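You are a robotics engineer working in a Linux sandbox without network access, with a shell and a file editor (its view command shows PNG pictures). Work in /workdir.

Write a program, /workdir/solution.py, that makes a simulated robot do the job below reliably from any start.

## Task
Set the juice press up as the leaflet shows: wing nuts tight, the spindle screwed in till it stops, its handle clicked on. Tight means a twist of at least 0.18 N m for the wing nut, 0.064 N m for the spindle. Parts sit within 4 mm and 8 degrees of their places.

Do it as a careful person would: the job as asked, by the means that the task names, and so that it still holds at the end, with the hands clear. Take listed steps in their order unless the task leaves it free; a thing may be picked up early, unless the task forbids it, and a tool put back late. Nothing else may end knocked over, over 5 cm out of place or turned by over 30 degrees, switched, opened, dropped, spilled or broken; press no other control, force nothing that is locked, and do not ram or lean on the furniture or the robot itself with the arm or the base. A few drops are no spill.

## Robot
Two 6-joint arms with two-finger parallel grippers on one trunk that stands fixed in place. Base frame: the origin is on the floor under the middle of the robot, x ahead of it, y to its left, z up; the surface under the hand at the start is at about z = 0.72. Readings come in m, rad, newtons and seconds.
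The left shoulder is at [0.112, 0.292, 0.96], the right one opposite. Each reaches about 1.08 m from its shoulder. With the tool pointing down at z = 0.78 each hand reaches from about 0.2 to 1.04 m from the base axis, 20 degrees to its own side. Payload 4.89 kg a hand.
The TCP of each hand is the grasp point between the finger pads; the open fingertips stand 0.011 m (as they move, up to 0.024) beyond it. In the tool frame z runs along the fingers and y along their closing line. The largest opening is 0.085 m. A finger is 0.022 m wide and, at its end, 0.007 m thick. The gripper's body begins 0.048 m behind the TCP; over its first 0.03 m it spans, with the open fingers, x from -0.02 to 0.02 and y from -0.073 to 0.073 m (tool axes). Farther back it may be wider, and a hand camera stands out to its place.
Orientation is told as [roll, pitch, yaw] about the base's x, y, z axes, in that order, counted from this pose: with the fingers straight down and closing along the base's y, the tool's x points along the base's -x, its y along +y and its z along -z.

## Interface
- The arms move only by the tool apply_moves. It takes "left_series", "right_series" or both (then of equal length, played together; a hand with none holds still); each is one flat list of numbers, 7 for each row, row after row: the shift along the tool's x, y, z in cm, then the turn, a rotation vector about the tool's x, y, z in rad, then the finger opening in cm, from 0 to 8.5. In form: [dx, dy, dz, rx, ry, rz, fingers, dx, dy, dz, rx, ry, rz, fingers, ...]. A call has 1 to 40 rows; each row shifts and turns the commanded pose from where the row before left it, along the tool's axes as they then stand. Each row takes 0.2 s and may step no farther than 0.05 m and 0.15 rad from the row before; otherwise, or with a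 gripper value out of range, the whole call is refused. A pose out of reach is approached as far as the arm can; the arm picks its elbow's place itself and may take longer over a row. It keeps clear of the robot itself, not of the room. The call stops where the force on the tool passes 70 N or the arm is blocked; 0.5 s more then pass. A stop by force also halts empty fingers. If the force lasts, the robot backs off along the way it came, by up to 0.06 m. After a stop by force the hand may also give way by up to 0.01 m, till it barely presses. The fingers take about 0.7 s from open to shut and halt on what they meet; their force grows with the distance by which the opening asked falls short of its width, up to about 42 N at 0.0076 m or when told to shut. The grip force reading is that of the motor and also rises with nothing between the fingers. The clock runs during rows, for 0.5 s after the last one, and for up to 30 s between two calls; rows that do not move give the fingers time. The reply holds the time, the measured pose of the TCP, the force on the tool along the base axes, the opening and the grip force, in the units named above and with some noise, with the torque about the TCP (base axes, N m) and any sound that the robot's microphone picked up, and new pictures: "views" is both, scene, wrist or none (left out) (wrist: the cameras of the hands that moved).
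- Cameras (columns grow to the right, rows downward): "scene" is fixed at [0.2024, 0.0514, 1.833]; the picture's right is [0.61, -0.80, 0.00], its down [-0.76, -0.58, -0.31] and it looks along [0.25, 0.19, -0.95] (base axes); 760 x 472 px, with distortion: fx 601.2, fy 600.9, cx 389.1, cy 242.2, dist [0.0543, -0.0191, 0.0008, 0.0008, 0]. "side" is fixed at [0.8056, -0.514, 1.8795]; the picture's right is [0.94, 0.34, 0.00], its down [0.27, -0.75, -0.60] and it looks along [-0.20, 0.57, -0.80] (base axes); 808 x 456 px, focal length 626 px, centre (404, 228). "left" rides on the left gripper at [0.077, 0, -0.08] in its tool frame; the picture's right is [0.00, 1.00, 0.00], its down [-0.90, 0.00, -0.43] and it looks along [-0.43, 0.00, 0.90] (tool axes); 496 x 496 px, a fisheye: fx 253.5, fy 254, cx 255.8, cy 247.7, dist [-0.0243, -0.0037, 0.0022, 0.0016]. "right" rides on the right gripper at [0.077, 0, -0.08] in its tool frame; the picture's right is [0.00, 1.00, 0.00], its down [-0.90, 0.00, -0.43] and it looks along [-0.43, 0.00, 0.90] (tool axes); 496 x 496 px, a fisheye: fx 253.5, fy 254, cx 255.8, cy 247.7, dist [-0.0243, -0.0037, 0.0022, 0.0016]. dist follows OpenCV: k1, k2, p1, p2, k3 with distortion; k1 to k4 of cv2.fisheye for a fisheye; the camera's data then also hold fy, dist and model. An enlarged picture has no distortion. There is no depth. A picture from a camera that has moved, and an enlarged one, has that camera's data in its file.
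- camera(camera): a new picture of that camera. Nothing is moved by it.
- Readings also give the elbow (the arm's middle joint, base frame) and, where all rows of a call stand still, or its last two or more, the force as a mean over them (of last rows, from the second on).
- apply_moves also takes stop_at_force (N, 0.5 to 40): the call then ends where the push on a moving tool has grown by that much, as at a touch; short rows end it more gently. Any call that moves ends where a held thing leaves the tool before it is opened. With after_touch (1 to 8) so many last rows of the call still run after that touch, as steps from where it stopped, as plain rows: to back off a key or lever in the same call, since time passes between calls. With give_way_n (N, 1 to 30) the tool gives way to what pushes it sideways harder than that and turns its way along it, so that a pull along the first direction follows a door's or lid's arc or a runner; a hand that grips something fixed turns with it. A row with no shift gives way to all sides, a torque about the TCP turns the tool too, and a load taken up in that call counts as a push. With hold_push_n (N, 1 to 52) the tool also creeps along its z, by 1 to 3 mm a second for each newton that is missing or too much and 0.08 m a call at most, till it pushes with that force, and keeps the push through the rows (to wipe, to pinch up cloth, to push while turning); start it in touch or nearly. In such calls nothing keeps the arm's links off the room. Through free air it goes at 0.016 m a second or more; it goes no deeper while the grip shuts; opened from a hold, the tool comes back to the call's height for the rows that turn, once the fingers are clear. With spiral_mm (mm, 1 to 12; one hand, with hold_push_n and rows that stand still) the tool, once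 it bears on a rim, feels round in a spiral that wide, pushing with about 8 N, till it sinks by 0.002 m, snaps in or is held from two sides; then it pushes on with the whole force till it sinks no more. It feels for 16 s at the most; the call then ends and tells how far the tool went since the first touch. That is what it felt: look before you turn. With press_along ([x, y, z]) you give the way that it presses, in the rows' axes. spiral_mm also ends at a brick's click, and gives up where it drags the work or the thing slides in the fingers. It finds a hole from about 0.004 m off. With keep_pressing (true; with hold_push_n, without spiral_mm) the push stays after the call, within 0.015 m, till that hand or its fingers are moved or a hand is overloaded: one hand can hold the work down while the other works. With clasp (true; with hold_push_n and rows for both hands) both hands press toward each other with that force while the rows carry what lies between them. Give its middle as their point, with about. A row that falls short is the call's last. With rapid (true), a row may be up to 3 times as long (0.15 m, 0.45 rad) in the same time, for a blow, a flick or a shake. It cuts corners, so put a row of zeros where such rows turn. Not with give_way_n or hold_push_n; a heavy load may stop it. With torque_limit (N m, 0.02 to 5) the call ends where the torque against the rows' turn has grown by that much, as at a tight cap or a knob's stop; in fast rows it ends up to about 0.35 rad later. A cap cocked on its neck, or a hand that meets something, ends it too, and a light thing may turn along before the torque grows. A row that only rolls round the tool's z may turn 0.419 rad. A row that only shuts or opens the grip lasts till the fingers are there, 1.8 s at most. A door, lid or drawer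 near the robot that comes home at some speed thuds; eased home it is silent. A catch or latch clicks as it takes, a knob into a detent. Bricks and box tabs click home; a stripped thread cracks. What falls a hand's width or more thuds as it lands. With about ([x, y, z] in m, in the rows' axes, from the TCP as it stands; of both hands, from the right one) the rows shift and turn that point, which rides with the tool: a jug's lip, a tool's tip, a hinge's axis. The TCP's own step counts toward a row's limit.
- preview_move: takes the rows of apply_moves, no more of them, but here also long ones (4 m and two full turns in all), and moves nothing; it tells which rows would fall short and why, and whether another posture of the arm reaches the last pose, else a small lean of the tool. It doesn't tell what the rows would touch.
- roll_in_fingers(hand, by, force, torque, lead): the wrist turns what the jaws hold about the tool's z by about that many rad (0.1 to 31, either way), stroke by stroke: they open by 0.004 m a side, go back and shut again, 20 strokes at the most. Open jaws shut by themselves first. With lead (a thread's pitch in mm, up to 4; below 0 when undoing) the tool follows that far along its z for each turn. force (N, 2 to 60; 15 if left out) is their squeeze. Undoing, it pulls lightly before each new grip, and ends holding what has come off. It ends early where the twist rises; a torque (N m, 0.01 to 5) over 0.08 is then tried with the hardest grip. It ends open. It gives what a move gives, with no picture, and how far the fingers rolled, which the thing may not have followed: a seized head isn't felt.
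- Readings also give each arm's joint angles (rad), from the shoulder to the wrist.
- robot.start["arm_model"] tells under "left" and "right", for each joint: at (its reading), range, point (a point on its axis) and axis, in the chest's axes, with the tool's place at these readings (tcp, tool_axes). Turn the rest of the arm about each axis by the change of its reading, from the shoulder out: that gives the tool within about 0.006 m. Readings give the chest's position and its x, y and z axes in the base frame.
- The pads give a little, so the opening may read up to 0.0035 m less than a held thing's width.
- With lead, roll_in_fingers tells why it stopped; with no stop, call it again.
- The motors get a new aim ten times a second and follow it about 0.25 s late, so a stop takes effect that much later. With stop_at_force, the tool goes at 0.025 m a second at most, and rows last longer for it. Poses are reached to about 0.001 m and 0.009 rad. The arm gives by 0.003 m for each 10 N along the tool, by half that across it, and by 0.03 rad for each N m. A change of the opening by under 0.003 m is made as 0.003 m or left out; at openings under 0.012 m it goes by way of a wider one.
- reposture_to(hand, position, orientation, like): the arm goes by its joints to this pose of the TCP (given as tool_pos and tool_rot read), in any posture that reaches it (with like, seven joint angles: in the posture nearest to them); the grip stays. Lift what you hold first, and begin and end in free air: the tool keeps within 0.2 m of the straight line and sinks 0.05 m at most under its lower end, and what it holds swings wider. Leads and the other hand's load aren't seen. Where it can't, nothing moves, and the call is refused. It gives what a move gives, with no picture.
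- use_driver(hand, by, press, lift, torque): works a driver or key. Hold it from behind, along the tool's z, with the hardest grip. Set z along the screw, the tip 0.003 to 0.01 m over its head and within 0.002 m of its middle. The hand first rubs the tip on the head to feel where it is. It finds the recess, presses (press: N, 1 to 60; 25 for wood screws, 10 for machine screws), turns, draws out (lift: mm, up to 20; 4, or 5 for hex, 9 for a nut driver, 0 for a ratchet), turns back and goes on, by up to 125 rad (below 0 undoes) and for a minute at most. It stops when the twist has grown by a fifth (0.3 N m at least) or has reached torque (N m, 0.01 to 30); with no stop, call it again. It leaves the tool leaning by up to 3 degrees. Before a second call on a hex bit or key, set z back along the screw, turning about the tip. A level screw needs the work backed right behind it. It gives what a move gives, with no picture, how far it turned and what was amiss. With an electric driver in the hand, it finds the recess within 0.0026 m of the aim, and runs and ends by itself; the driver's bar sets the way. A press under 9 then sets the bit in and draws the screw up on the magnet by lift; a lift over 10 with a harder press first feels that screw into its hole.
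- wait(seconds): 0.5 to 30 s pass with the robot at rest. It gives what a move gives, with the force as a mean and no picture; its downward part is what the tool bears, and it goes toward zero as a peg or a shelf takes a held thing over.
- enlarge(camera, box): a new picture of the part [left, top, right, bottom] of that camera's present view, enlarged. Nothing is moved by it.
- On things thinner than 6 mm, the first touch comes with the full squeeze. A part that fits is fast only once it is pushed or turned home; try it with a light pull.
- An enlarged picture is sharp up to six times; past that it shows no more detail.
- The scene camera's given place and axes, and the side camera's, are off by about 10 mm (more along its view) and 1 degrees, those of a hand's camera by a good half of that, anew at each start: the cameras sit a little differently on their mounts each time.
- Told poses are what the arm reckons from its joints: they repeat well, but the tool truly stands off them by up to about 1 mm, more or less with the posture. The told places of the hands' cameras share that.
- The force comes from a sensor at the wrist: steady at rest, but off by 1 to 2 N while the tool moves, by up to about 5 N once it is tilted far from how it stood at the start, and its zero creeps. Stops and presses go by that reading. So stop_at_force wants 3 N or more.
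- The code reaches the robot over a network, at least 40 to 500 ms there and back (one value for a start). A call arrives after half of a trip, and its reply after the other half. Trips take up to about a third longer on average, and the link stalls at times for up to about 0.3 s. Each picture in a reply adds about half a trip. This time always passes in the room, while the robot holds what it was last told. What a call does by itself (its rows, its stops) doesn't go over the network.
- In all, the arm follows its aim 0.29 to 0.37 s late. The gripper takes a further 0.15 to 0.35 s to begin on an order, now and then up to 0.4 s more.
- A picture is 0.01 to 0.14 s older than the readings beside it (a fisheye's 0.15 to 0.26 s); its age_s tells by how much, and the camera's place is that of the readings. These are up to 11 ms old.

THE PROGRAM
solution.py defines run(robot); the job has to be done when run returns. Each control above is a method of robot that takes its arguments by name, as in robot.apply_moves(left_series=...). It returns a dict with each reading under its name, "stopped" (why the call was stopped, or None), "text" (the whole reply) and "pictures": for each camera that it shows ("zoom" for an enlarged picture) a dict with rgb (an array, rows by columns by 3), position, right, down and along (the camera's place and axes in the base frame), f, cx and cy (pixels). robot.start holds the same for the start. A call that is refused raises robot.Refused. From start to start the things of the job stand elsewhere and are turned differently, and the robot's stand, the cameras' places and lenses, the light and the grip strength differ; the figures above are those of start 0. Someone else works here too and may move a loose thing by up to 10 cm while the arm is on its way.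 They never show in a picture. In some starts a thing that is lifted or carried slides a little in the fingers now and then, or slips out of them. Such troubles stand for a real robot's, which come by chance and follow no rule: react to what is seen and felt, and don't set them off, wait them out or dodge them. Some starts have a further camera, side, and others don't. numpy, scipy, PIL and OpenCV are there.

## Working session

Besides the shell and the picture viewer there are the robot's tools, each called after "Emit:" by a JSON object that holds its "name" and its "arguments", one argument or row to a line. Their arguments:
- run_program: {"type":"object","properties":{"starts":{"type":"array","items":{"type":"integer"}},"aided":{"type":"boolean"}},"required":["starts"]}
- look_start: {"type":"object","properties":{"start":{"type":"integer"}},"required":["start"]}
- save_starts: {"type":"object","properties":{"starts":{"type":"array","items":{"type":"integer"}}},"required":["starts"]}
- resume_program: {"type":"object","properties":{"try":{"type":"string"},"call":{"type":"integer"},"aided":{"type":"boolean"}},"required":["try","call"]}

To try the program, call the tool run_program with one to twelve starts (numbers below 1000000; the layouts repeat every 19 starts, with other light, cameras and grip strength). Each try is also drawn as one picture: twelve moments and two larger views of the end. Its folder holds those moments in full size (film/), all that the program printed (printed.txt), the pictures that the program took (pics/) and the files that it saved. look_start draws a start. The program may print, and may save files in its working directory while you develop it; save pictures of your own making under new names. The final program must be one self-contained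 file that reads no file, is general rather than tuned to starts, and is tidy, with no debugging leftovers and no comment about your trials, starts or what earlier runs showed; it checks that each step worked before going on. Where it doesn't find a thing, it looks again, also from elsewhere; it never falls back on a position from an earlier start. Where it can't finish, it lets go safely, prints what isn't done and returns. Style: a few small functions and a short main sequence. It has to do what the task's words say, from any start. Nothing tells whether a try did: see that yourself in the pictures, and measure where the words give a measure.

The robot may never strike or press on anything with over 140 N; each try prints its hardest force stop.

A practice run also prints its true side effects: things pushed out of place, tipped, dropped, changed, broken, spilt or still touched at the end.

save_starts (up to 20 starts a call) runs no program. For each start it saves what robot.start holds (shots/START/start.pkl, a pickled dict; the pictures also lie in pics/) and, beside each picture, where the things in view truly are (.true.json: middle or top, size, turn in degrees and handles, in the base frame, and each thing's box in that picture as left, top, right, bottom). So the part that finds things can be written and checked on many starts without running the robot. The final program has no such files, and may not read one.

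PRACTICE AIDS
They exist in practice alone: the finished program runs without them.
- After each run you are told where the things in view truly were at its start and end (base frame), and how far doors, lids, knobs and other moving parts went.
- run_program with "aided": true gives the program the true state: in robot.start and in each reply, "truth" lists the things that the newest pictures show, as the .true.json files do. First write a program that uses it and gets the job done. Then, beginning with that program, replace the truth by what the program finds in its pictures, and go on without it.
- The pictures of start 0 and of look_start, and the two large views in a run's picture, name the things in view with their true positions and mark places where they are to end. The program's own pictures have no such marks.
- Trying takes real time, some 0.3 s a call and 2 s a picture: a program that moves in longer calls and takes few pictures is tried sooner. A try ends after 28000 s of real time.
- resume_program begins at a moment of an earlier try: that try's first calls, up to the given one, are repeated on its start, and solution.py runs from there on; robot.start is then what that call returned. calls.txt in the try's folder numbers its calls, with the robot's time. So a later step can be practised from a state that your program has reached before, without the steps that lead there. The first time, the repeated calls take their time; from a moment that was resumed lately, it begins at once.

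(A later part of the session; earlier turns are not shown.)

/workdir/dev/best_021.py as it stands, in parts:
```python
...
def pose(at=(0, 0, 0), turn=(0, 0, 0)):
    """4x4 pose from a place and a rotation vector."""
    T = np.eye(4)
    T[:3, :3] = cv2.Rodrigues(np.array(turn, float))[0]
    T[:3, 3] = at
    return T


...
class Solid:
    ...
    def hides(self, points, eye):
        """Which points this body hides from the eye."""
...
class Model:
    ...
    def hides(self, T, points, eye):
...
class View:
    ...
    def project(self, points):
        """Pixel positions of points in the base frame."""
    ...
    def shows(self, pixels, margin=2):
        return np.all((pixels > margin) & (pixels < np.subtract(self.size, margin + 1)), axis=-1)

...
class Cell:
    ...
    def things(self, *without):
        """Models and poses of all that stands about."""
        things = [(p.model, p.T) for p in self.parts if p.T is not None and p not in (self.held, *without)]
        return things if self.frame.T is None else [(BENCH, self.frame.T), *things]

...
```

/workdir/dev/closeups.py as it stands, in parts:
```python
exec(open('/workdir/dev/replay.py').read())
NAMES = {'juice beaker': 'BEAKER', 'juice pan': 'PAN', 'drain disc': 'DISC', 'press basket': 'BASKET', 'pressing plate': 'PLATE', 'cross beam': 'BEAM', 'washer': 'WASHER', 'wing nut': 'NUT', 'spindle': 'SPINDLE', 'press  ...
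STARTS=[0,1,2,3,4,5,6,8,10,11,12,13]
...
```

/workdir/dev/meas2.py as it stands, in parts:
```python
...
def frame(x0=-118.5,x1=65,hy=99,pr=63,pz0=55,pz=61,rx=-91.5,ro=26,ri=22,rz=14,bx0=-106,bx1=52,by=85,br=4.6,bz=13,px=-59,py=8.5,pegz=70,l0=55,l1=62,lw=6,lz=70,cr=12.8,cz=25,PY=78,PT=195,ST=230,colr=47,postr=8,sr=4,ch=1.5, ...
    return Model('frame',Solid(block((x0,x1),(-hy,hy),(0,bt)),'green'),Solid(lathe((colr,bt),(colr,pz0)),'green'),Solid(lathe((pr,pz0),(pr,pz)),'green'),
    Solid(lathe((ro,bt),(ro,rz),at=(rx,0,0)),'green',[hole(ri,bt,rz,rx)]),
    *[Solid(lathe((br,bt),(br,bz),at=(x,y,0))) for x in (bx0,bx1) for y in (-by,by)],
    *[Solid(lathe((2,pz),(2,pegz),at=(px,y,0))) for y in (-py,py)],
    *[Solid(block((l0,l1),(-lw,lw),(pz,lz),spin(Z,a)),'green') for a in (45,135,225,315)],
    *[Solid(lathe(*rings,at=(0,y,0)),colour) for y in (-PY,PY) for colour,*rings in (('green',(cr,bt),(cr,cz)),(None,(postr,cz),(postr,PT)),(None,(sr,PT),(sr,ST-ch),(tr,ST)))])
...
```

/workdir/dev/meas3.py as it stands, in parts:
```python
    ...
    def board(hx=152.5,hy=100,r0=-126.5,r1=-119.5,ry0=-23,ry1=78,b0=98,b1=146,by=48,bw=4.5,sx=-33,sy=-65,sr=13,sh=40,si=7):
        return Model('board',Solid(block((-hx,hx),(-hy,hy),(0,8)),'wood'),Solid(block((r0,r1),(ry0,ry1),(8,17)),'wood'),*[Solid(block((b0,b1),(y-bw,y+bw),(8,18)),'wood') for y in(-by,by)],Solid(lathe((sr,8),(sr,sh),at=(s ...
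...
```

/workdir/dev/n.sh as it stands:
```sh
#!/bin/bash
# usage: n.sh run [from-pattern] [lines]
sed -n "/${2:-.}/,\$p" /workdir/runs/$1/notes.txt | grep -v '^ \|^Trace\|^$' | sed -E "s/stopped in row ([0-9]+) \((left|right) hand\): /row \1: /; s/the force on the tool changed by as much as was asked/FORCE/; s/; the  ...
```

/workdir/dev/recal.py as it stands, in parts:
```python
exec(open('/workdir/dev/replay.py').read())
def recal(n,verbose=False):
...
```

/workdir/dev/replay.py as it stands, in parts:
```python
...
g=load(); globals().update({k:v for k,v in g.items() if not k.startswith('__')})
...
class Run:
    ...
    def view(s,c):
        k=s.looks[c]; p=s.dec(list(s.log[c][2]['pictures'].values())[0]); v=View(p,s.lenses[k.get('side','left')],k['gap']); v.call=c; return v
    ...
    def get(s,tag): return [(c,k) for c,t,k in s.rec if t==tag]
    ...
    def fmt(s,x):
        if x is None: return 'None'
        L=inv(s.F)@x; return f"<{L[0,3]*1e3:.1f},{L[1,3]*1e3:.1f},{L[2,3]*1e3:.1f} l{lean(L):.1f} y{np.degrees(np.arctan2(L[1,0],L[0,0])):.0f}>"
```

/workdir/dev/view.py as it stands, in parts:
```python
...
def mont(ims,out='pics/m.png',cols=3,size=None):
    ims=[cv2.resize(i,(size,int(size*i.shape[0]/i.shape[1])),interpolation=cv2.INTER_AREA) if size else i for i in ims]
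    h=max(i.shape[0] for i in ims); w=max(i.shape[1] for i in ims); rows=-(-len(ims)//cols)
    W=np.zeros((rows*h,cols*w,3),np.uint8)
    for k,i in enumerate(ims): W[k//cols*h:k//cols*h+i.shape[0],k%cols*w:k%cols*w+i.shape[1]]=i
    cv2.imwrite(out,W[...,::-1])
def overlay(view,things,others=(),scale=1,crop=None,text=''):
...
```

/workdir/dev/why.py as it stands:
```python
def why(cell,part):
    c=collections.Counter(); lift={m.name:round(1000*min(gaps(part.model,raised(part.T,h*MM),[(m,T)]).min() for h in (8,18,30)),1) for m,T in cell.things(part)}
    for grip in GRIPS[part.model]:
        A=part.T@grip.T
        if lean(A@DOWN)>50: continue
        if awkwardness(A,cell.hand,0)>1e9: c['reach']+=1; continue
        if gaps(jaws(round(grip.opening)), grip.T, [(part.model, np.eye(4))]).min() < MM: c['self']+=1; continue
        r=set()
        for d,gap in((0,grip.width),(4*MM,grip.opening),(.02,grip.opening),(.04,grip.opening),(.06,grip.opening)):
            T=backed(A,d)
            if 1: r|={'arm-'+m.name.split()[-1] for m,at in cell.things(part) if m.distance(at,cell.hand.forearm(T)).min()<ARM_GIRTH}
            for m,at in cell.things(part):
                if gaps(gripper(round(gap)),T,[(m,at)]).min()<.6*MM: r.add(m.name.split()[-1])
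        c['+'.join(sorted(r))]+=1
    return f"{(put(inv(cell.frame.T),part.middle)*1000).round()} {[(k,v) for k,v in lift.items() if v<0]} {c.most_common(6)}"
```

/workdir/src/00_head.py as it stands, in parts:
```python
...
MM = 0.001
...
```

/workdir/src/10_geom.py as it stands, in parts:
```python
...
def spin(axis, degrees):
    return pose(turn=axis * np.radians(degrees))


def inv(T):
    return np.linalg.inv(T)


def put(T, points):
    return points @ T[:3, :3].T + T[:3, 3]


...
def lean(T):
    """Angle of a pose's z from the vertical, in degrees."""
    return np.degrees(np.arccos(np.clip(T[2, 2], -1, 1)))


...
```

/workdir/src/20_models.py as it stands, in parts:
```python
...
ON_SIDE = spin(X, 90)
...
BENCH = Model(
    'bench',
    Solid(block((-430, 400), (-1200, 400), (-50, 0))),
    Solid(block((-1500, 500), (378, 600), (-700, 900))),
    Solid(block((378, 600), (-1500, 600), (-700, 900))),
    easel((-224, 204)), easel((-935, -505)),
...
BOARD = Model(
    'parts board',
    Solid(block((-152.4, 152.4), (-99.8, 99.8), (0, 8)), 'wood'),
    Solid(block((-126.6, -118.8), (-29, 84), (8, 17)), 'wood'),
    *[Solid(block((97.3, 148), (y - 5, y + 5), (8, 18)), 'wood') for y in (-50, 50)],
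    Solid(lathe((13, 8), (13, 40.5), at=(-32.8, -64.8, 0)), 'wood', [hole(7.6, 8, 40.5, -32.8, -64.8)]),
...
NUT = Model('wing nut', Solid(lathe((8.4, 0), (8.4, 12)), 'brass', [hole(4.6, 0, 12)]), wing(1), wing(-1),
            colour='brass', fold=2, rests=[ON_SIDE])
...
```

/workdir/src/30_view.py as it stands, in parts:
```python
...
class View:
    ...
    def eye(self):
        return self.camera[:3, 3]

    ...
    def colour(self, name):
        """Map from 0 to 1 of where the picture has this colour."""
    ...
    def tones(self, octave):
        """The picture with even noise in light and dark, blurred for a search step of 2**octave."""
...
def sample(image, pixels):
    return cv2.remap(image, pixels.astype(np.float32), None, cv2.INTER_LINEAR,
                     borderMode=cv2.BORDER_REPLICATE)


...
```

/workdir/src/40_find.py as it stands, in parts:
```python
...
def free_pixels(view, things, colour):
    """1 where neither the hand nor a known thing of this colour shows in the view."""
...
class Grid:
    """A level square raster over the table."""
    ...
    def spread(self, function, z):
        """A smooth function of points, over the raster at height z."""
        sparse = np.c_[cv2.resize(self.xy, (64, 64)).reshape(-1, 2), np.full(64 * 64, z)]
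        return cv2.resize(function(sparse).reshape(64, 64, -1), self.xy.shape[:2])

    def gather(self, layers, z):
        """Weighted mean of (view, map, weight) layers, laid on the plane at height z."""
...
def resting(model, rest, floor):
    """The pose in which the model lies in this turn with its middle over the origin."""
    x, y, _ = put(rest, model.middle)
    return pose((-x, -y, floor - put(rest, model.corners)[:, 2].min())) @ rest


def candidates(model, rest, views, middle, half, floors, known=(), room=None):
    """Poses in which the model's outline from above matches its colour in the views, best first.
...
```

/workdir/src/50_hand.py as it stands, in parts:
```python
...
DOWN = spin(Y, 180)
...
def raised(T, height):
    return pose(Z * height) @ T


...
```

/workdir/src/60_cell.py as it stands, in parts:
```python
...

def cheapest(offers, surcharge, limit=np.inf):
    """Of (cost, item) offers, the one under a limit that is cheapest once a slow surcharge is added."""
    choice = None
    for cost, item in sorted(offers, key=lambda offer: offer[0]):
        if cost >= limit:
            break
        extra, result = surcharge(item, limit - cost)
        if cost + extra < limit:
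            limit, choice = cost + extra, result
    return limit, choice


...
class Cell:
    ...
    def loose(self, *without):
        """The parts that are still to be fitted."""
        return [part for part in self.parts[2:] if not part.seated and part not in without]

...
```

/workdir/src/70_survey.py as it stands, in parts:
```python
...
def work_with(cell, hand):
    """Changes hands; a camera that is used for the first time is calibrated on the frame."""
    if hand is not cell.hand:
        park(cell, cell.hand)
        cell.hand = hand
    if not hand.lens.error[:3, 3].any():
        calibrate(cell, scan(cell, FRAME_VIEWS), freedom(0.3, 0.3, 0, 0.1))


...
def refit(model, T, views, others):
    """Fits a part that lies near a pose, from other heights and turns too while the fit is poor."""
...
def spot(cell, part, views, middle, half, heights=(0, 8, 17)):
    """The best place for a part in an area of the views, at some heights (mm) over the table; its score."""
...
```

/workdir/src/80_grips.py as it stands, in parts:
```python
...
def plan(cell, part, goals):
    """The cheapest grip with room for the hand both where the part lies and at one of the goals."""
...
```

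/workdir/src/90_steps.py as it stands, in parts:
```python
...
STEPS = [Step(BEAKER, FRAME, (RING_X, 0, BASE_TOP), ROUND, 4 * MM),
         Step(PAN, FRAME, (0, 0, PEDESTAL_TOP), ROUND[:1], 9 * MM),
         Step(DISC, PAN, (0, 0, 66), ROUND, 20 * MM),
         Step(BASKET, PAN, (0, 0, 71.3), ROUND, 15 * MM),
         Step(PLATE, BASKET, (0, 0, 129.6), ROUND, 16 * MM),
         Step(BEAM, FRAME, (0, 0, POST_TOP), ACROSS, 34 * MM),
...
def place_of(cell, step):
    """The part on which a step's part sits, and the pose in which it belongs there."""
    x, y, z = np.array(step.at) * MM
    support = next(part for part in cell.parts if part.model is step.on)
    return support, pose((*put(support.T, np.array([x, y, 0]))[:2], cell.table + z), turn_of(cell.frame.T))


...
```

```bash
cd /workdir; export OMP_NUM_THREADS=1 OPENBLAS_NUM_THREADS=1; cat > /tmp/a.py <<'E'
exec(open('/workdir/dev/replay.py').read())
R=Run('021_start20'); 
P=np.array([0.562,0.185,0.721]); print(R.fmt(pose(P)))
ims=[]
for c in sorted(R.looks):
    if 196<c<=292:
        v=R.view(c); uv=v.project(P)
        if v.shows(uv,10):
            cell=R.cell(c)
            hid=any(m.hides(T,P[None]+[0,0,.002],v.eye)[0] for m,T in cell.things()+v.cover)
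            s=v.data['f']*0.04/np.linalg.norm(P-v.eye)
            k=100/s; im=cv2.warpAffine(v.rgb,np.array([[k,0,100-k*uv[0]],[0,k,100-k*uv[1]]]),(200,200),flags=cv2.INTER_CUBIC)
            cv2.putText(im,f'{c} {"H" if hid else ""} {s/40:.1f}px/mm',(2,12),0,.4,(255,255,0),1); ims.append(im)
print(len(ims)); mont(ims[:24],cols=6)
E
python /tmp/a.py
```

```text
<-63.6,-126.3,1.3 l0.0 y-0>
15
```

View /workdir/pics/m.png

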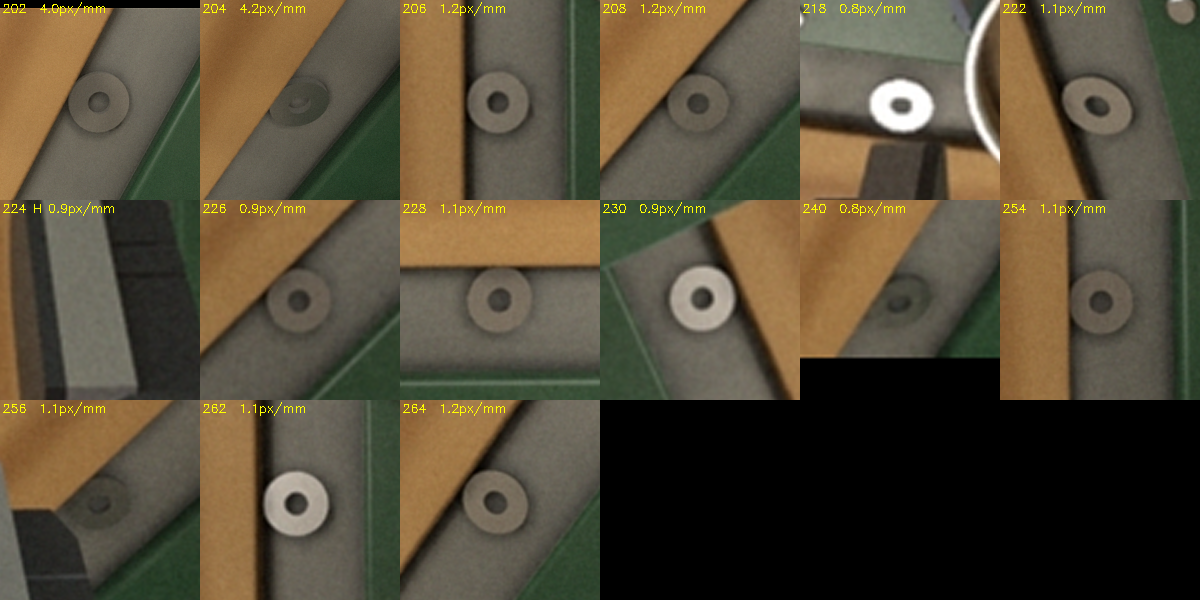

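```bash
cd /workdir && export OMP_NUM_THREADS=1 OPENBLAS_NUM_THREADS=1; cat > /tmp/a.py <<'E'
exec(open('/workdir/dev/replay.py').read()); exec(open('/workdir/dev/why.py').read())
R=Run('021_start25'); 
for c in range(514,521): 
    n,k,r=R.log[c]; print(c,n,r.get('right_finger_gap'),r.get('right_force'),r.get('stopped'))
cell=R.cell(402,True); part=[p for p in cell.loose() if p.model is NUT][0]
for h in (cell.left,cell.right):
    cell.hand=h; print(h.name,why(cell,part))
ims=[]
for c in [c for c in sorted(R.looks) if c>=509]:
    v=R.view(c); cl=R.cell(c,True); p=[p for p in cl.loose() if p.model is NUT][0]
    ims.append(overlay(v,[(NUT,p.T),(BOARD,cl.board.T)],cl.things()[1:],1.0,text=str(c)))
mont(ims,cols=2,size=600)
E
python /tmp/a.py
```

```text
514 enlarge None None None
515 apply_moves 0.031 [-0.1, 0.8, -0.2] None
516 apply_moves 0.0302 [0.7, 0.7, 1.5] None
517 apply_moves 0.0302 [0.7, 0.6, 1.6] None
518 enlarge None None None
519 apply_moves 0.0122 [1.4, 1.1, 4.3] None
520 apply_moves 0.0122 [-0.1, 0.8, -0.1] None
left [ 153. -265.    9.] [] [('reach', 1074), ('self', 12), ('arm-beam+arm-frame+arm-washer+bench+board', 10), ('arm-beam+arm-frame+arm-washer+board', 2)]
right [ 153. -265.    9.] [] [('reach', 990), ('arm-bench+bench+board', 56), ('self', 24), ('bench+board', 18), ('board', 6), ('arm-bench+bench', 4)]
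```

View /workdir/pics/m.png

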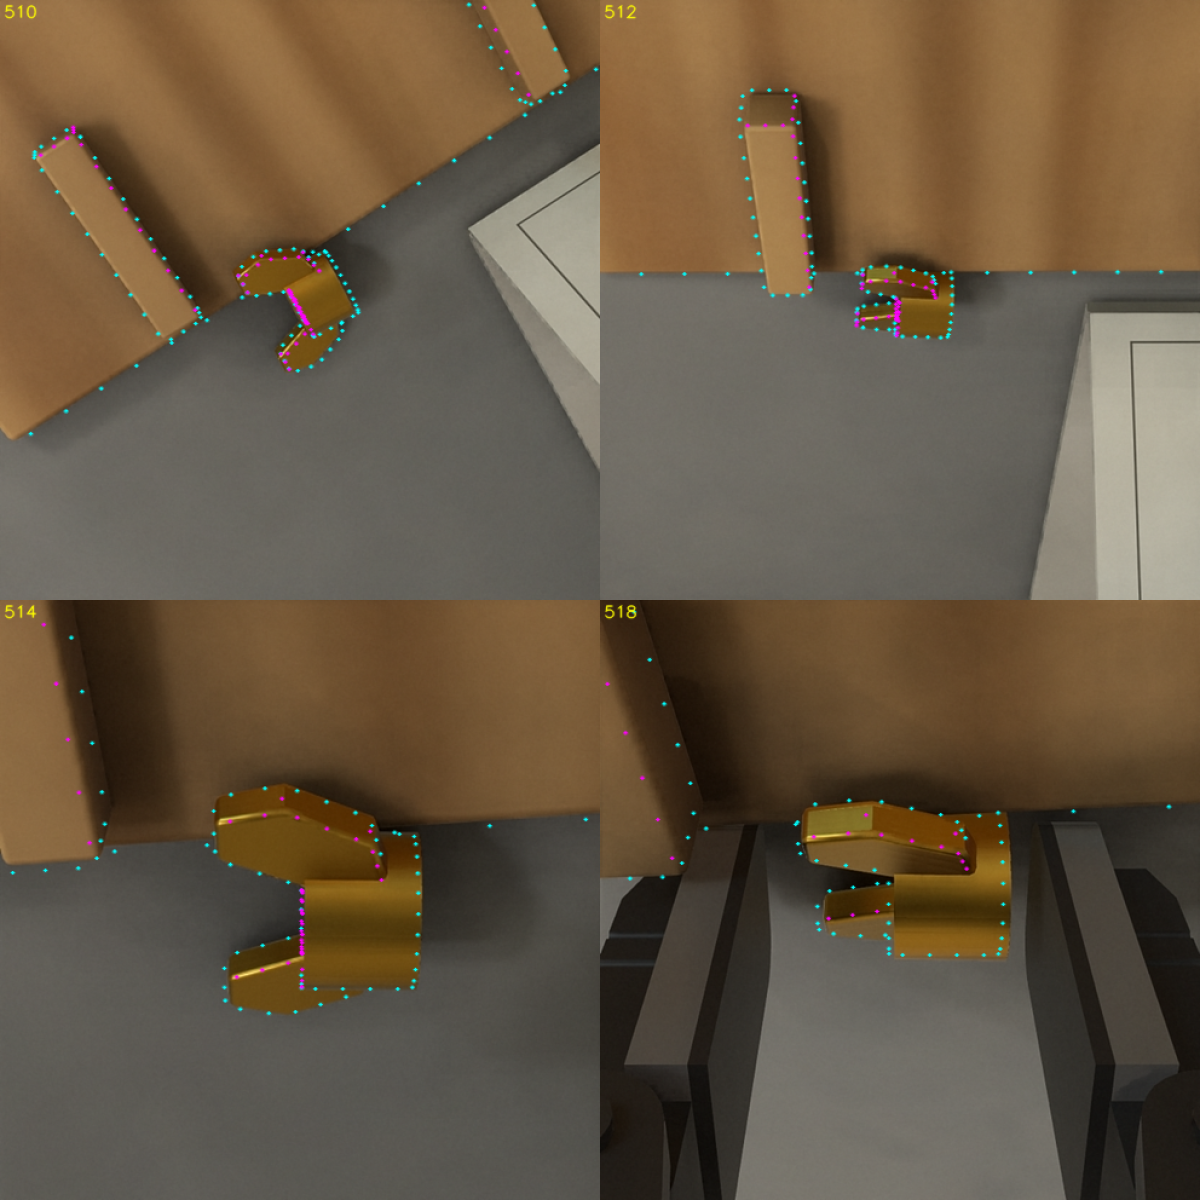

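```bash
cd /workdir && export OMP_NUM_THREADS=1 OPENBLAS_NUM_THREADS=1; W=130 dev/n.sh 021_start24 '^.2[0-9][0-9] ' 70 | grep -v "hold \|lower\|release\|carry\|close_on gap" | head -36; cat > /tmp/a.py <<'E'
exec(open('/workdir/dev/replay.py').read()); exec(open('/workdir/dev/why.py').read())
R=Run('021_start24'); step=STEPS[8]
for c in (239,264,287,310):
    cell=R.cell(c,True); part=[p for p in cell.loose() if p.model is NUT and abs((inv(R.F)@p.T)[0,3]+.22)<.03][0]
    support,place=place_of(cell,step); goals=[(0,raised(place,step.rise)@t) for t in step.turns]
    print(c,R.fmt(part.T),'roll',np.degrees(np.arcsin(part.T[2,0])).round(),plan(cell,part,goals) is not None,why(cell,part))
print([(p.model.name,R.fmt(p.T)) for p in cell.parts])
E
python /tmp/a.py
```

```text
[211 438s]   confirm washer <-0.4,-79.2,212.4 l0.4 y-15> 0.66
[211 438s] do DONE washer
[215 444s]   find wing nut <59.2,-132.1,9.5 l91.8 y-149> 0.715
[215 444s]   approach None <59.2,-132.1,9.5 l91.8 y-149> 0.715 lean 13
[219 481s]    find wing nut <58.8,-132.2,10.4 l92.8 y-149> 0.718
[221 489s]    approach Grip(w37.6 c1.5 tilt126) <59.0,-132.4,10.4 l92.5 y-149> 0.743 lean 33
[234 518s]   put_aside True wing nut <-219.0,-39.7,9.2 l90.1 y-90> cpu 80s
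[238 523s]   find wing nut <-219.4,-38.7,9.5 l91.1 y-90> 0.751
[240 527s]   approach None <-219.1,-39.2,9.3 l91.6 y-91> 0.718 lean 19
[244 562s]    find wing nut <-219.5,-39.1,10.4 l92.1 y-91> 0.636
[246 565s]    approach Grip(w37.6 c0.0 tilt90) <-219.6,-39.3,9.8 l91.2 y-91> 0.719 lean 3
[259 589s]   put_aside True wing nut <-219.6,-40.5,9.4 l89.9 y-90> cpu 78s
[263 594s]   find wing nut <-219.6,-40.2,9.9 l91.2 y-91> 0.749
[263 594s]   approach None <-219.6,-40.2,9.9 l91.2 y-91> 0.749 lean 6
[267 629s]    find wing nut <-219.6,-40.1,9.9 l91.3 y-91> 0.736
[269 632s]    approach Grip(w37.6 c0.0 tilt90) <-219.6,-40.5,9.6 l91.0 y-92> 0.703 lean 2
[282 656s]   put_aside True wing nut <-219.9,-40.2,9.2 l90.2 y-90> cpu 79s
[286 660s]   find wing nut <-220.1,-40.7,9.4 l91.1 y-90> 0.724
[286 660s]   approach None <-220.1,-40.7,9.4 l91.1 y-90> 0.724 lean 6
[290 695s]    find wing nut <-220.0,-40.8,9.8 l91.1 y-91> 0.734
[292 702s]    approach Grip(w37.6 c0.5 tilt90) <-219.8,-40.9,9.4 l91.4 y-90> 0.644 lean 6
[305 731s]   put_aside True wing nut <-240.1,-39.9,9.2 l90.0 y90> cpu 74s
[309 736s]   find wing nut <-239.9,-41.2,9.4 l90.5 y91> 0.732
[309 736s]   approach None <-239.9,-41.2,9.4 l90.5 y91> 0.732 lean 6
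[313 770s]    find wing nut <-240.3,-41.3,9.6 l90.5 y91> 0.686
[315 776s]    approach Grip(w21 c4.0 tilt90) <-239.4,-41.2,8.3 l89.0 y92> 0.767 lean 7
[328 803s]   put_aside True wing nut <-229.5,-29.9,8.8 l89.8 y-0> cpu 70s
[328 803s]   fit_on TROUBLE the wing nut cannot be picked up
[334 812s]   find wing nut <-231.2,-28.5,8.4 l91.3 y1> 0.67
[336 818s]   approach Grip(w37.6 c1.0 tilt54) <-230.7,-28.8,7.5 l89.6 y1> 0.749 lean 38
239 <-219.4,-38.7,9.5 l91.1 y-90> roll 0.0 True [-230.  -39.    9.] [] [('reach', 558), ('', 350), ('bench', 157), ('self', 56), ('beaker+bench', 16), ('arm-beam+bench', 15)]
264 <-219.6,-40.2,9.9 l91.2 y-91> roll 1.0 False [-230.  -40.   10.] [] [('reach', 565), ('', 360), ('bench', 141), ('self', 56), ('beaker+bench', 16), ('arm-beam+bench', 13)]
287 <-220.1,-40.7,9.4 l91.1 y-90> roll -6.0 False [-231.  -41.    9.] [] [('reach', 428), ('bench', 394), ('', 233), ('self', 52), ('arm-beam+arm-frame+arm-washer+bench', 19), ('arm-beam+bench', 17)]
310 <-239.9,-41.2,9.4 l90.5 y91> roll 18.0 False [-229.  -41.    9.] [] [('bench', 602), ('reach', 279), ('', 60), ('self', 52), ('arm-beam+arm-frame+arm-washer+bench', 21), ('arm-beam+bench', 18)]
[('press frame', '<-0.0,0.0,0.0 l0.0 y-0>'), ('parts board', '<-7.7,-240.2,-1.2 l0.0 y-0>'), ('cross beam', '<-0.2,-0.6,196.0 l0.0 y90>'), ('pan', '<0.2,-1.9,62.0 l0.0 y-0>'), ('basket', '<1.2,-1.6,71.3 l0.0 y0>'), ('pressing plate', '<1.1,-1.0,129.6 l0.0 y60>'), ('beaker', '<-90.7,-1.5,12.0 l0.0 y-45>'), ('drain disc', '<1.3,-2.8,66.0 l0.0 y-120>'), ('spindle', 'None'), ('handle', '<-30.1,-213.8,7.4 l0.0 y60>'), ('wing nut', '<-239.9,-41.2,9.4 l90.5 y91>'), ('wing nut', '<284.5,376.6,22.3 l58.9 y92>'), ('washer', '<-0.1,76.4,211.8 l0.0 y-75>'), ('washer', '<-0.4,-79.2,211.8 l0.0 y-15>')]
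```

```bash
cd /workdir && export OMP_NUM_THREADS=1 OPENBLAS_NUM_THREADS=1; cat > /tmp/a.py <<'E'
exec(open('/workdir/dev/replay.py').read()); exec(open('/workdir/dev/why.py').read())
R=Run('021_start24')
cell=R.cell(264,True); part=[p for p in cell.loose() if p.model is NUT and abs((inv(R.F)@p.T)[0,3]+.22)<.03][0]
ch=g['cheapest']; last=[0]
def cheap(*a):
    r=ch(*a); last[0]=r[0]; return r
g['cheapest']=cheap
for step in STEPS[8:10]:
  support,place=place_of(cell,step); goals=[(0,raised(place,step.rise)@t) for t in step.turns]
  for roll in (0,25,-25):
    out=[]
    for yaw in range(0,360,30):
        part.T=pose((*put(R.F,np.array([-.23,-.04,0]))[:2],0))@resting(NUT,spin(Z,yaw)@ON_SIDE@spin(Z,roll),cell.table)
        t=time.time(); gr=plan(cell,part,goals); out.append(f'{last[0]:.1f}/{lean(part.T@gr.T@DOWN):.0f}' if gr else '-')
    print(roll,' '.join(f'{o:8}' for o in out))
E
time python /tmp/a.py
```

```text
0 4.5/27   4.4/27   4.3/27   4.2/27   4.3/27   4.4/27   4.6/18   9.8/18   -        9.8/18   4.4/27   4.5/27  
25 -        -        -        -        -        -        -        -        -        -        -        -       
-25 -        -        -        -        -        -        -        -        -        -        -        -       
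0 4.5/27   4.4/27   4.3/27   4.2/27   4.3/27   4.4/27   4.6/18   9.7/18   -        9.5/18   4.4/27   4.5/27  
25 -        -        -        -        -        -        -        -        -        -        -        -       
-25 -        -        -        -        -        -        -        -        -        -        -        -       
real	1m30.288s
user	1m26.482s
sys	0m0.115s
```

```bash
cd /workdir && export OMP_NUM_THREADS=1 OPENBLAS_NUM_THREADS=1; cat > /tmp/a.py <<'E'
exec(open('/workdir/dev/replay.py').read())
ims=[]
for s in (33,34,19,28):
    R=Run(f'021_start{s}'); cs=sorted(R.looks); cal=R.get('calibrate')[0][0]
    views=[R.view(c) for c in cs if c<=cal][-10:-2]
    cell=R.cell(cal,True); cell.frame.T=R.F
    for p in cell.parts[1:]: p.T=None
    floors=cell.table+np.array((0,8,17))*MM; room=functools.partial(BENCH.distance,cell.frame.T); others=cell.things(cell.board)[1:]
    for T in candidates(BOARD,np.eye(4),views,put(R.F,-.11*X),.38,floors,others,room):
        T2,sc=refit(BOARD,T,views,others); print(s,R.fmt(T),R.fmt(T2),round(sc,2))
    T0=R.F@pose((-.0076,-.2405,0)); print('  nominal',round(refit(BOARD,T0,views,others)[1],2))
    if s in(33,34): ims+=[overlay(v,[(BOARD,T0)],others) for v in views[3:5]]+[(views[4].colour('wood')[...,None]*[255,255,255]).astype(np.uint8)]
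mont(ims,cols=3,size=420)
E
time python /tmp/a.py; W=150 dev/n.sh 021_start34 . 5
```

```text
33 <-10.4,-240.2,-0.0 l0.0 y-0> <-7.8,-240.5,0.2 l0.4 y-0> 0.38
33 <-70.4,-236.1,8.0 l0.0 y-0> <-67.9,-240.5,0.1 l0.3 y-0> 0.17
33 <49.6,-240.3,-0.0 l0.0 y-0> <30.8,-240.5,0.2 l0.6 y-0> 0.16
  nominal 0.38
34 <-6.5,-236.2,0.0 l0.0 y-0> <-7.8,-240.2,-0.3 l0.2 y-0> 0.38
34 <-66.5,-240.1,0.0 l0.0 y-0> <-39.2,-240.2,-0.9 l0.2 y-0> 0.21
34 <53.5,-236.4,0.0 l0.0 y-0> <35.7,-240.7,1.9 l2.7 y-0> 0.18
  nominal 0.38
19 <-6.1,-236.1,-0.0 l0.0 y-0> <-7.5,-240.3,-0.0 l0.3 y-0> 0.43
19 <-66.1,-236.0,-0.0 l0.0 y-0> <-38.7,-240.2,-0.6 l0.4 y-0> 0.21
19 <53.9,-240.1,-0.0 l0.0 y-0> <32.5,-240.4,-0.5 l0.4 y-0> 0.17
  nominal 0.43
28 <-5.9,-236.0,0.0 l0.0 y0> <-7.6,-240.0,-0.4 l0.2 y0> 0.47
28 <54.1,-235.9,0.0 l0.0 y0> <56.6,-240.6,1.1 l2.2 y-0> 0.16
28 <-65.9,-240.0,-0.0 l0.0 y0> <-58.4,-240.0,-0.7 l0.3 y-0> 0.16
28 <-5.9,-300.0,0.0 l0.0 y0> <-7.7,-302.9,-0.5 l0.4 y-0> 0.2
  nominal 0.47
[22 34s]  calibrate left [0.775,0.263,0.719] 0.535 [0.689,-5.706,5.544]
[30 61s]  take_stock None cpu 33s
[30 61s] survey missing [parts board] cpu 36s
[34 86s]   find beaker <-178.5,260.0,1.1 l0.0 y1> 0.473
[36 91s]   approach Grip(w44 c0.0 tilt12) <-178.5,260.0,1.2 l0.0 y4> 0.51 lean 12
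real	0m16.652s
user	0m15.145s
sys	0m0.394s
```

View /workdir/pics/m.png

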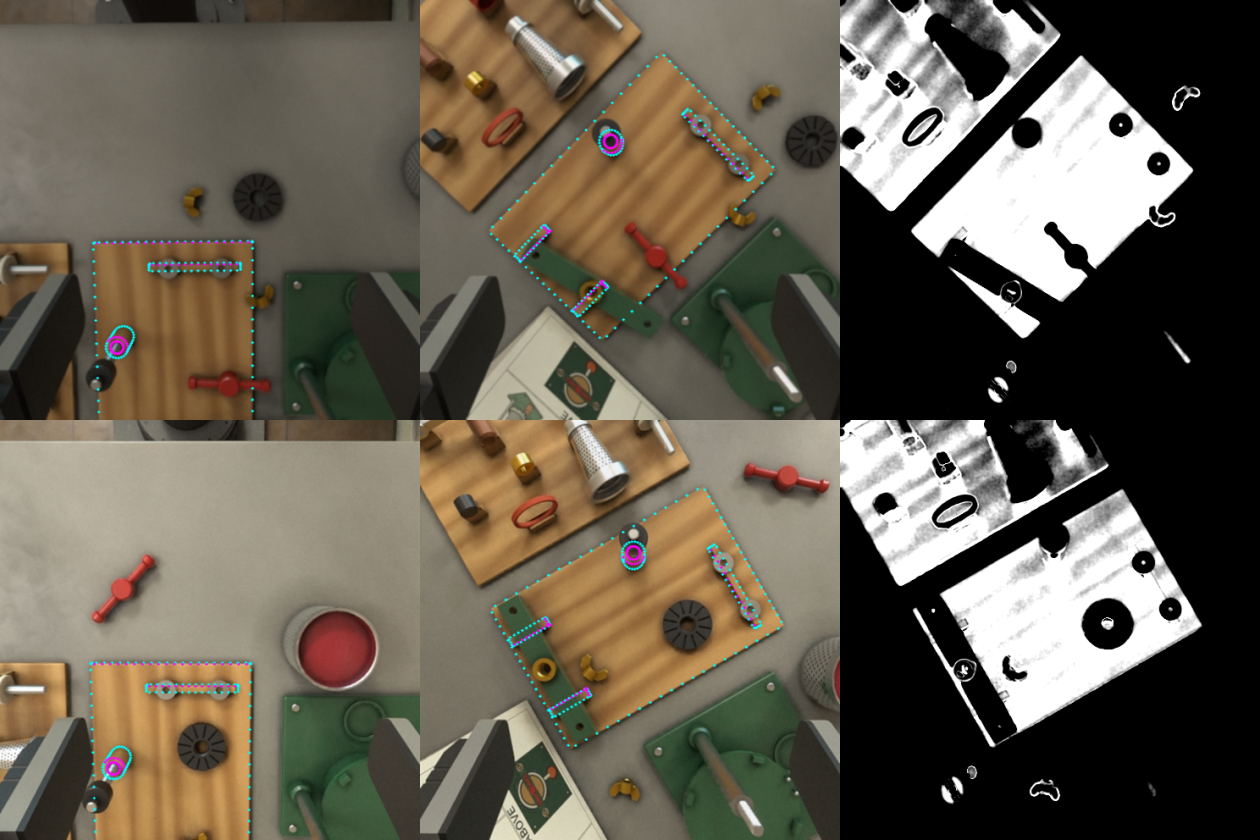

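```bash
cd /workdir && export OMP_NUM_THREADS=1 OPENBLAS_NUM_THREADS=1; cat > dev/stock.py <<'E'
exec(open('/workdir/dev/replay.py').read())
import re
NAMES={'juice beaker':'beaker','juice pan':'pan','press basket':'basket','press handle':'handle'}
def survey_views(R):
    cal=R.get('calibrate')[0][0]; return cal,[R.view(c) for c in sorted(R.looks) if c<=cal][-10:-2]
def stock(name):
    R=Run(name); cal,views=survey_views(R); cell=R.cell(cal,True); cell.frame.T=R.F
    for p in cell.parts[1:]: p.T=None
    final={}
    for c,t,k in R.rec:
        pass
    out=[]
    for p in cell.parts[1:]:
        p.T,sc=spot(cell,p,views,put(R.F,-.11*X),.38); out.append((p,sc))
    return R,cell,views,out
E
cat > /tmp/a.py <<'E'
exec(open('/workdir/dev/stock.py').read())
for s in sys.argv[1:]:
    R,cell,views,out=stock(f'021_start{s}')
    print(s,' '.join(f'{p.model.name.split()[-1]} {sc:.2f}'+(R.fmt(p.T) if sc<.42 else '') for p,sc in out))
E
time python /tmp/a.py 24 25 34 35
```

```text
24 board 0.41<-7.7,-240.2,-1.2 l0.0 y-0> beam 0.42 pan 0.68 basket 0.46 plate 0.52 beaker 0.54 disc 0.72 spindle 0.29<-444.9,-270.9,-22.9 l71.5 y172> handle 0.51 nut 0.43 nut 0.56 washer 0.76 washer 0.70
25 board 0.47 beam 0.56 pan 0.72 basket 0.55 plate 0.56 beaker 0.46 disc 0.56 spindle 0.59 handle 0.54 nut 0.44 nut 0.39<153.2,-254.4,9.5 l89.6 y-4> washer 0.84 washer 0.00None
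34 board 0.38<-7.8,-240.3,-0.3 l0.0 y-0> beam 0.54 pan 0.73 basket 0.45 plate 0.66 beaker 0.31<-185.3,282.0,20.0 l34.3 y3> disc 0.62 spindle 0.59 handle 0.55 nut 0.51 nut 0.50 washer 0.83 washer 0.81
35 board 0.47 beam 0.60 pan 0.73 basket 0.64 plate 0.60 beaker 0.46 disc 0.36<-455.7,-30.3,10.9 l18.2 y-1> spindle 0.26<-330.7,-178.2,13.5 l67.6 y-89> handle 0.64 nut 0.55 nut 0.31<31.3,-234.2,26.4 l93.6 y129> washer 0.87 washer 0.86
real	1m47.749s
user	1m42.039s
sys	0m2.280s
```

```bash
cd /workdir && export OMP_NUM_THREADS=1 OPENBLAS_NUM_THREADS=1; cat > /tmp/a.py <<'E'
exec(open('/workdir/dev/stock.py').read())
ims=[]
for s in (24,35,34):
    R=Run(f'021_start{s}'); cal,views=survey_views(R); print(s,R.lens.table, np.median(views[3].rgb[100:200].reshape(-1,3),0))
    ims+=[views[3].rgb,(views[3].colour('black')[...,None]*[255,255,255]).astype(np.uint8),views[4].rgb,(views[4].colour('black')[...,None]*[255,255,255]).astype(np.uint8)]
mont(ims,cols=4,size=320)
E
time python /tmp/a.py
```

```text
24 [115. 105.  92.] [129. 123. 111.]
35 [101.  95.  83.] [114. 113. 103.]
34 [146. 133. 113.] [164. 157. 139.]
real	0m2.209s
user	0m1.964s
sys	0m0.153s
```

View /workdir/pics/m.png

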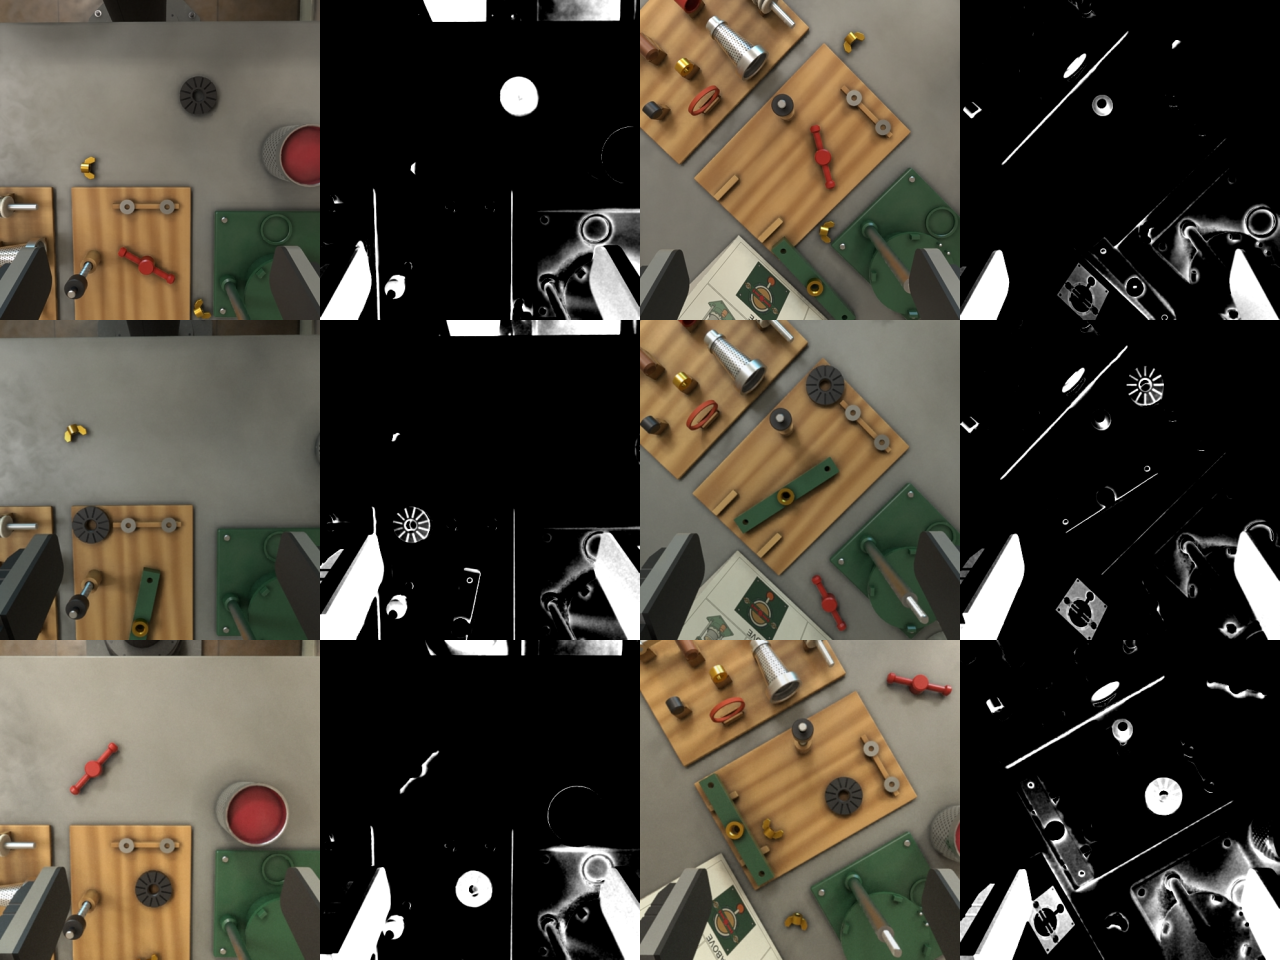

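```bash
cd /workdir && export OMP_NUM_THREADS=1 OPENBLAS_NUM_THREADS=1; cat > /tmp/a.py <<'E'
exec(open('/workdir/dev/stock.py').read())
for d in sorted(glob.glob('runs/021_*')):
    R=Run(d[5:]); cal,views=survey_views(R)
    ap=[k['state'] for c,t,k in R.rec if t=='approach']
    D=[s['parts'][7][0] for s in ap if s['parts'][7][0] is not None and s['parts'][7][0][2,3]<R.F[2,3]+.03][-1]
    S=R.F@pose((-.0402,-.305,.008)); a=np.arange(24)*np.pi/12; ring=np.c_[np.cos(a),np.sin(a),0*a]
    def val(P):
        o=[]
        for v in views:
            uv=v.project(P); ok=v.shows(uv,3)&~v.cover[0][0].hides(v.cover[0][1],P,v.eye)
            if ok.mean()>.5: o.append(np.median(sample(v.rgb.astype(np.float32),uv[ok][None])[0]/v.lens.table,axis=0).max())
        return np.array(o)
    tb=put(R.F,np.array([(x,y,0) for x in np.arange(-.4,-.15,.02) for y in np.arange(-.2,.2,.02)]))
    print(d[-2:],'disc',val(put(D,ring*.02+[0,0,.01])),'spindle',val(put(S,ring*.01+[0,0,.0996])),'table',val(tb))
E
time python /tmp/a.py
```

```text
19 disc [0.61 0.65 0.36 0.35 0.36 0.46] spindle [0.67 0.46 0.55] table [0.86 0.94]
20 disc [0.6  0.34 0.32 0.26 0.25 0.56] spindle [0.55 0.42 0.43] table [0.91 0.95]
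24 disc [0.4] spindle [0.63 0.44 0.54] table [0.97 1.04 1.05]
25 disc [0.33 0.19 0.45 0.39 0.75] spindle [0.62 0.35 0.34] table [0.95 0.99 1.02]
26 disc [0.6  0.29] spindle [0.73 0.42 0.56] table [1.05 0.98]
28 disc [0.86 0.49 0.47 0.45 0.71] spindle [0.64 0.5  0.53] table [1.16 1.11 1.05]
31 disc [0.32 0.27 0.27 0.28 0.27 0.27] spindle [0.62 0.43 0.42] table [1.01 1.06 0.92]
32 disc [0.64 0.4  0.37 0.41] spindle [0.95 1.38 1.28] table [1.08 1.21]
33 disc [0.69 0.3  0.4  0.34] spindle [0.53 0.35 0.52] table [1.03 0.94 0.97]
34 disc [0.75 0.43 0.44 0.68] spindle [0.6  0.42 0.51] table [1.08 1.12 0.94]
35 disc [0.84 0.62 0.59] spindle [0.74 0.49 0.66] table [1.09 1.14 1.06]
36 disc [0.44 0.33 0.37 0.33 0.33 0.5 ] spindle [0.65 1.09 0.84] table [1.04 1.02 1.  ]
real	0m5.162s
user	0m4.429s
sys	0m0.409s
```

```bash
cd /workdir && export OMP_NUM_THREADS=1 OPENBLAS_NUM_THREADS=1; cat > /tmp/a.py <<'E'
exec(open('/workdir/dev/stock.py').read())
def creases(v,k):
    rise=np.linalg.norm(np.gradient(v.tones(0),axis=(0,1)),axis=(0,3)); return rise**2/(rise**2+k**2)
def tmpl(step):
    half=int(.02/step); l=np.arange(-half,half+1)*step/MM; r=np.hypot(*np.meshgrid(l,l))
    out=0
    for R_ in (12,4.5):
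        on=np.exp(-.5*((r-R_)/1)**2); off=np.exp(-.5*((abs(r-R_)-3.7)/1)**2); out=out+on/on.sum()-off/off.sum()
    return (out/2).astype(np.float32)
def peaks(R,cell,views,middle,half,k,floors=(0,8,17)):
    step=1.4*MM; grid=Grid(middle,half,step); L=[(v,creases(v,k),free_pixels(v,[],'none')) for v in views]
    b=np.max([cv2.filter2D(grid.gather(L,cell.table+(f+3)*MM),-1,tmpl(step)) for f in floors],0)
    b[grid.spread(functools.partial(BENCH.distance,R.F),cell.table+.012)<0]=-1; o=[]
    for _ in range(5):
        i=np.unravel_index(b.argmax(),b.shape); o.append(f'{b[i]:.2f}{(put(inv(R.F),np.r_[grid.xy[i],0])[:2]*1e3).round().astype(int)}'); b[np.linalg.norm(grid.xy-grid.xy[i],axis=2)<.018]=-1
    return ' '.join(o)
R=Run('021_start20'); cell=R.cell(200)
for k in (.012,.025):
    print(k,peaks(R,cell,[R.view(c) for c in (206,208)],put(R.F,np.array([-.06,-.12,0])),.15,k))
    print(k,peaks(R,cell,[R.view(c) for c in sorted(R.looks) if 218<=c<=232],put(R.F,-.11*X),.38,k))
for d in sorted(glob.glob('runs/021_*')):
    R=Run(d[5:]); cal,views=survey_views(R); cell=R.cell(cal,True); cell.frame.T=R.F
    print(d[-2:],peaks(R,cell,views,put(R.F,-.11*X),.38,.02))
E
time python /tmp/a.py
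```

```text
0.012 0.25[ -63 -127] 0.14[  90 -114] 0.13[ 66 -93] 0.11[-155 -138] 0.11[   4 -138]
0.012 0.25[ -62 -127] 0.11[-431   62] 0.11[-432 -164] 0.10[-432 -309] 0.10[ 121 -298]
0.025 0.38[ -63 -127] 0.17[-106  -85] 0.16[  90 -114] 0.14[   4 -138] 0.14[ -26 -138]
0.025 0.39[ -62 -127] 0.17[-431   63] 0.16[-432 -164] 0.15[-405  379] 0.14[-432 -309]
19 0.38[-130 -245] 0.37[-130 -179] 0.15[-407  261] 0.14[-106   87] 0.14[-407  -12]
20 0.36[-130 -181] 0.32[-130 -245] 0.17[ 173 -321] 0.16[-435 -315] 0.14[-446  265]
24 0.34[-130 -179] 0.29[-130 -245] 0.17[-432   86] 0.16[-431 -139] 0.16[ 125 -153]
25 0.36[-130 -181] 0.16[-437  125] 0.14[-432  254] 0.14[-428 -245] 0.14[-434 -107]
26 0.39[-130 -179] 0.38[-130 -245] 0.20[118 -74] 0.16[-432  118] 0.15[ 269 -291]
28 0.38[-130 -179] 0.36[-130 -245] 0.16[ 248 -228] 0.15[-431 -293] 0.15[-429   78]
31 0.42[-130 -179] 0.37[-130 -245] 0.18[ 87 -60] 0.15[-415  380] 0.14[-106  -85]
32 0.39[-170 -196] 0.30[-166 -260] 0.16[ 270 -299] 0.15[-435   66] 0.15[-430 -297]
33 0.34[-130 -181] 0.31[-130 -245] 0.16[-424 -148] 0.15[ 269 -310] 0.15[-447   26]
34 0.36[-130 -245] 0.35[-130 -181] 0.16[-437 -269] 0.16[-423  380] 0.15[-435 -125]
35 0.37[-130 -179] 0.36[-130 -245] 0.16[ -40 -213] 0.16[-437  117] 0.16[-424 -142]
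36 0.44[-144 -181] 0.38[-144 -246] 0.18[-429  100] 0.17[-431 -125] 0.17[-438 -155]
real	0m14.020s
user	0m13.004s
sys	0m0.705s
```

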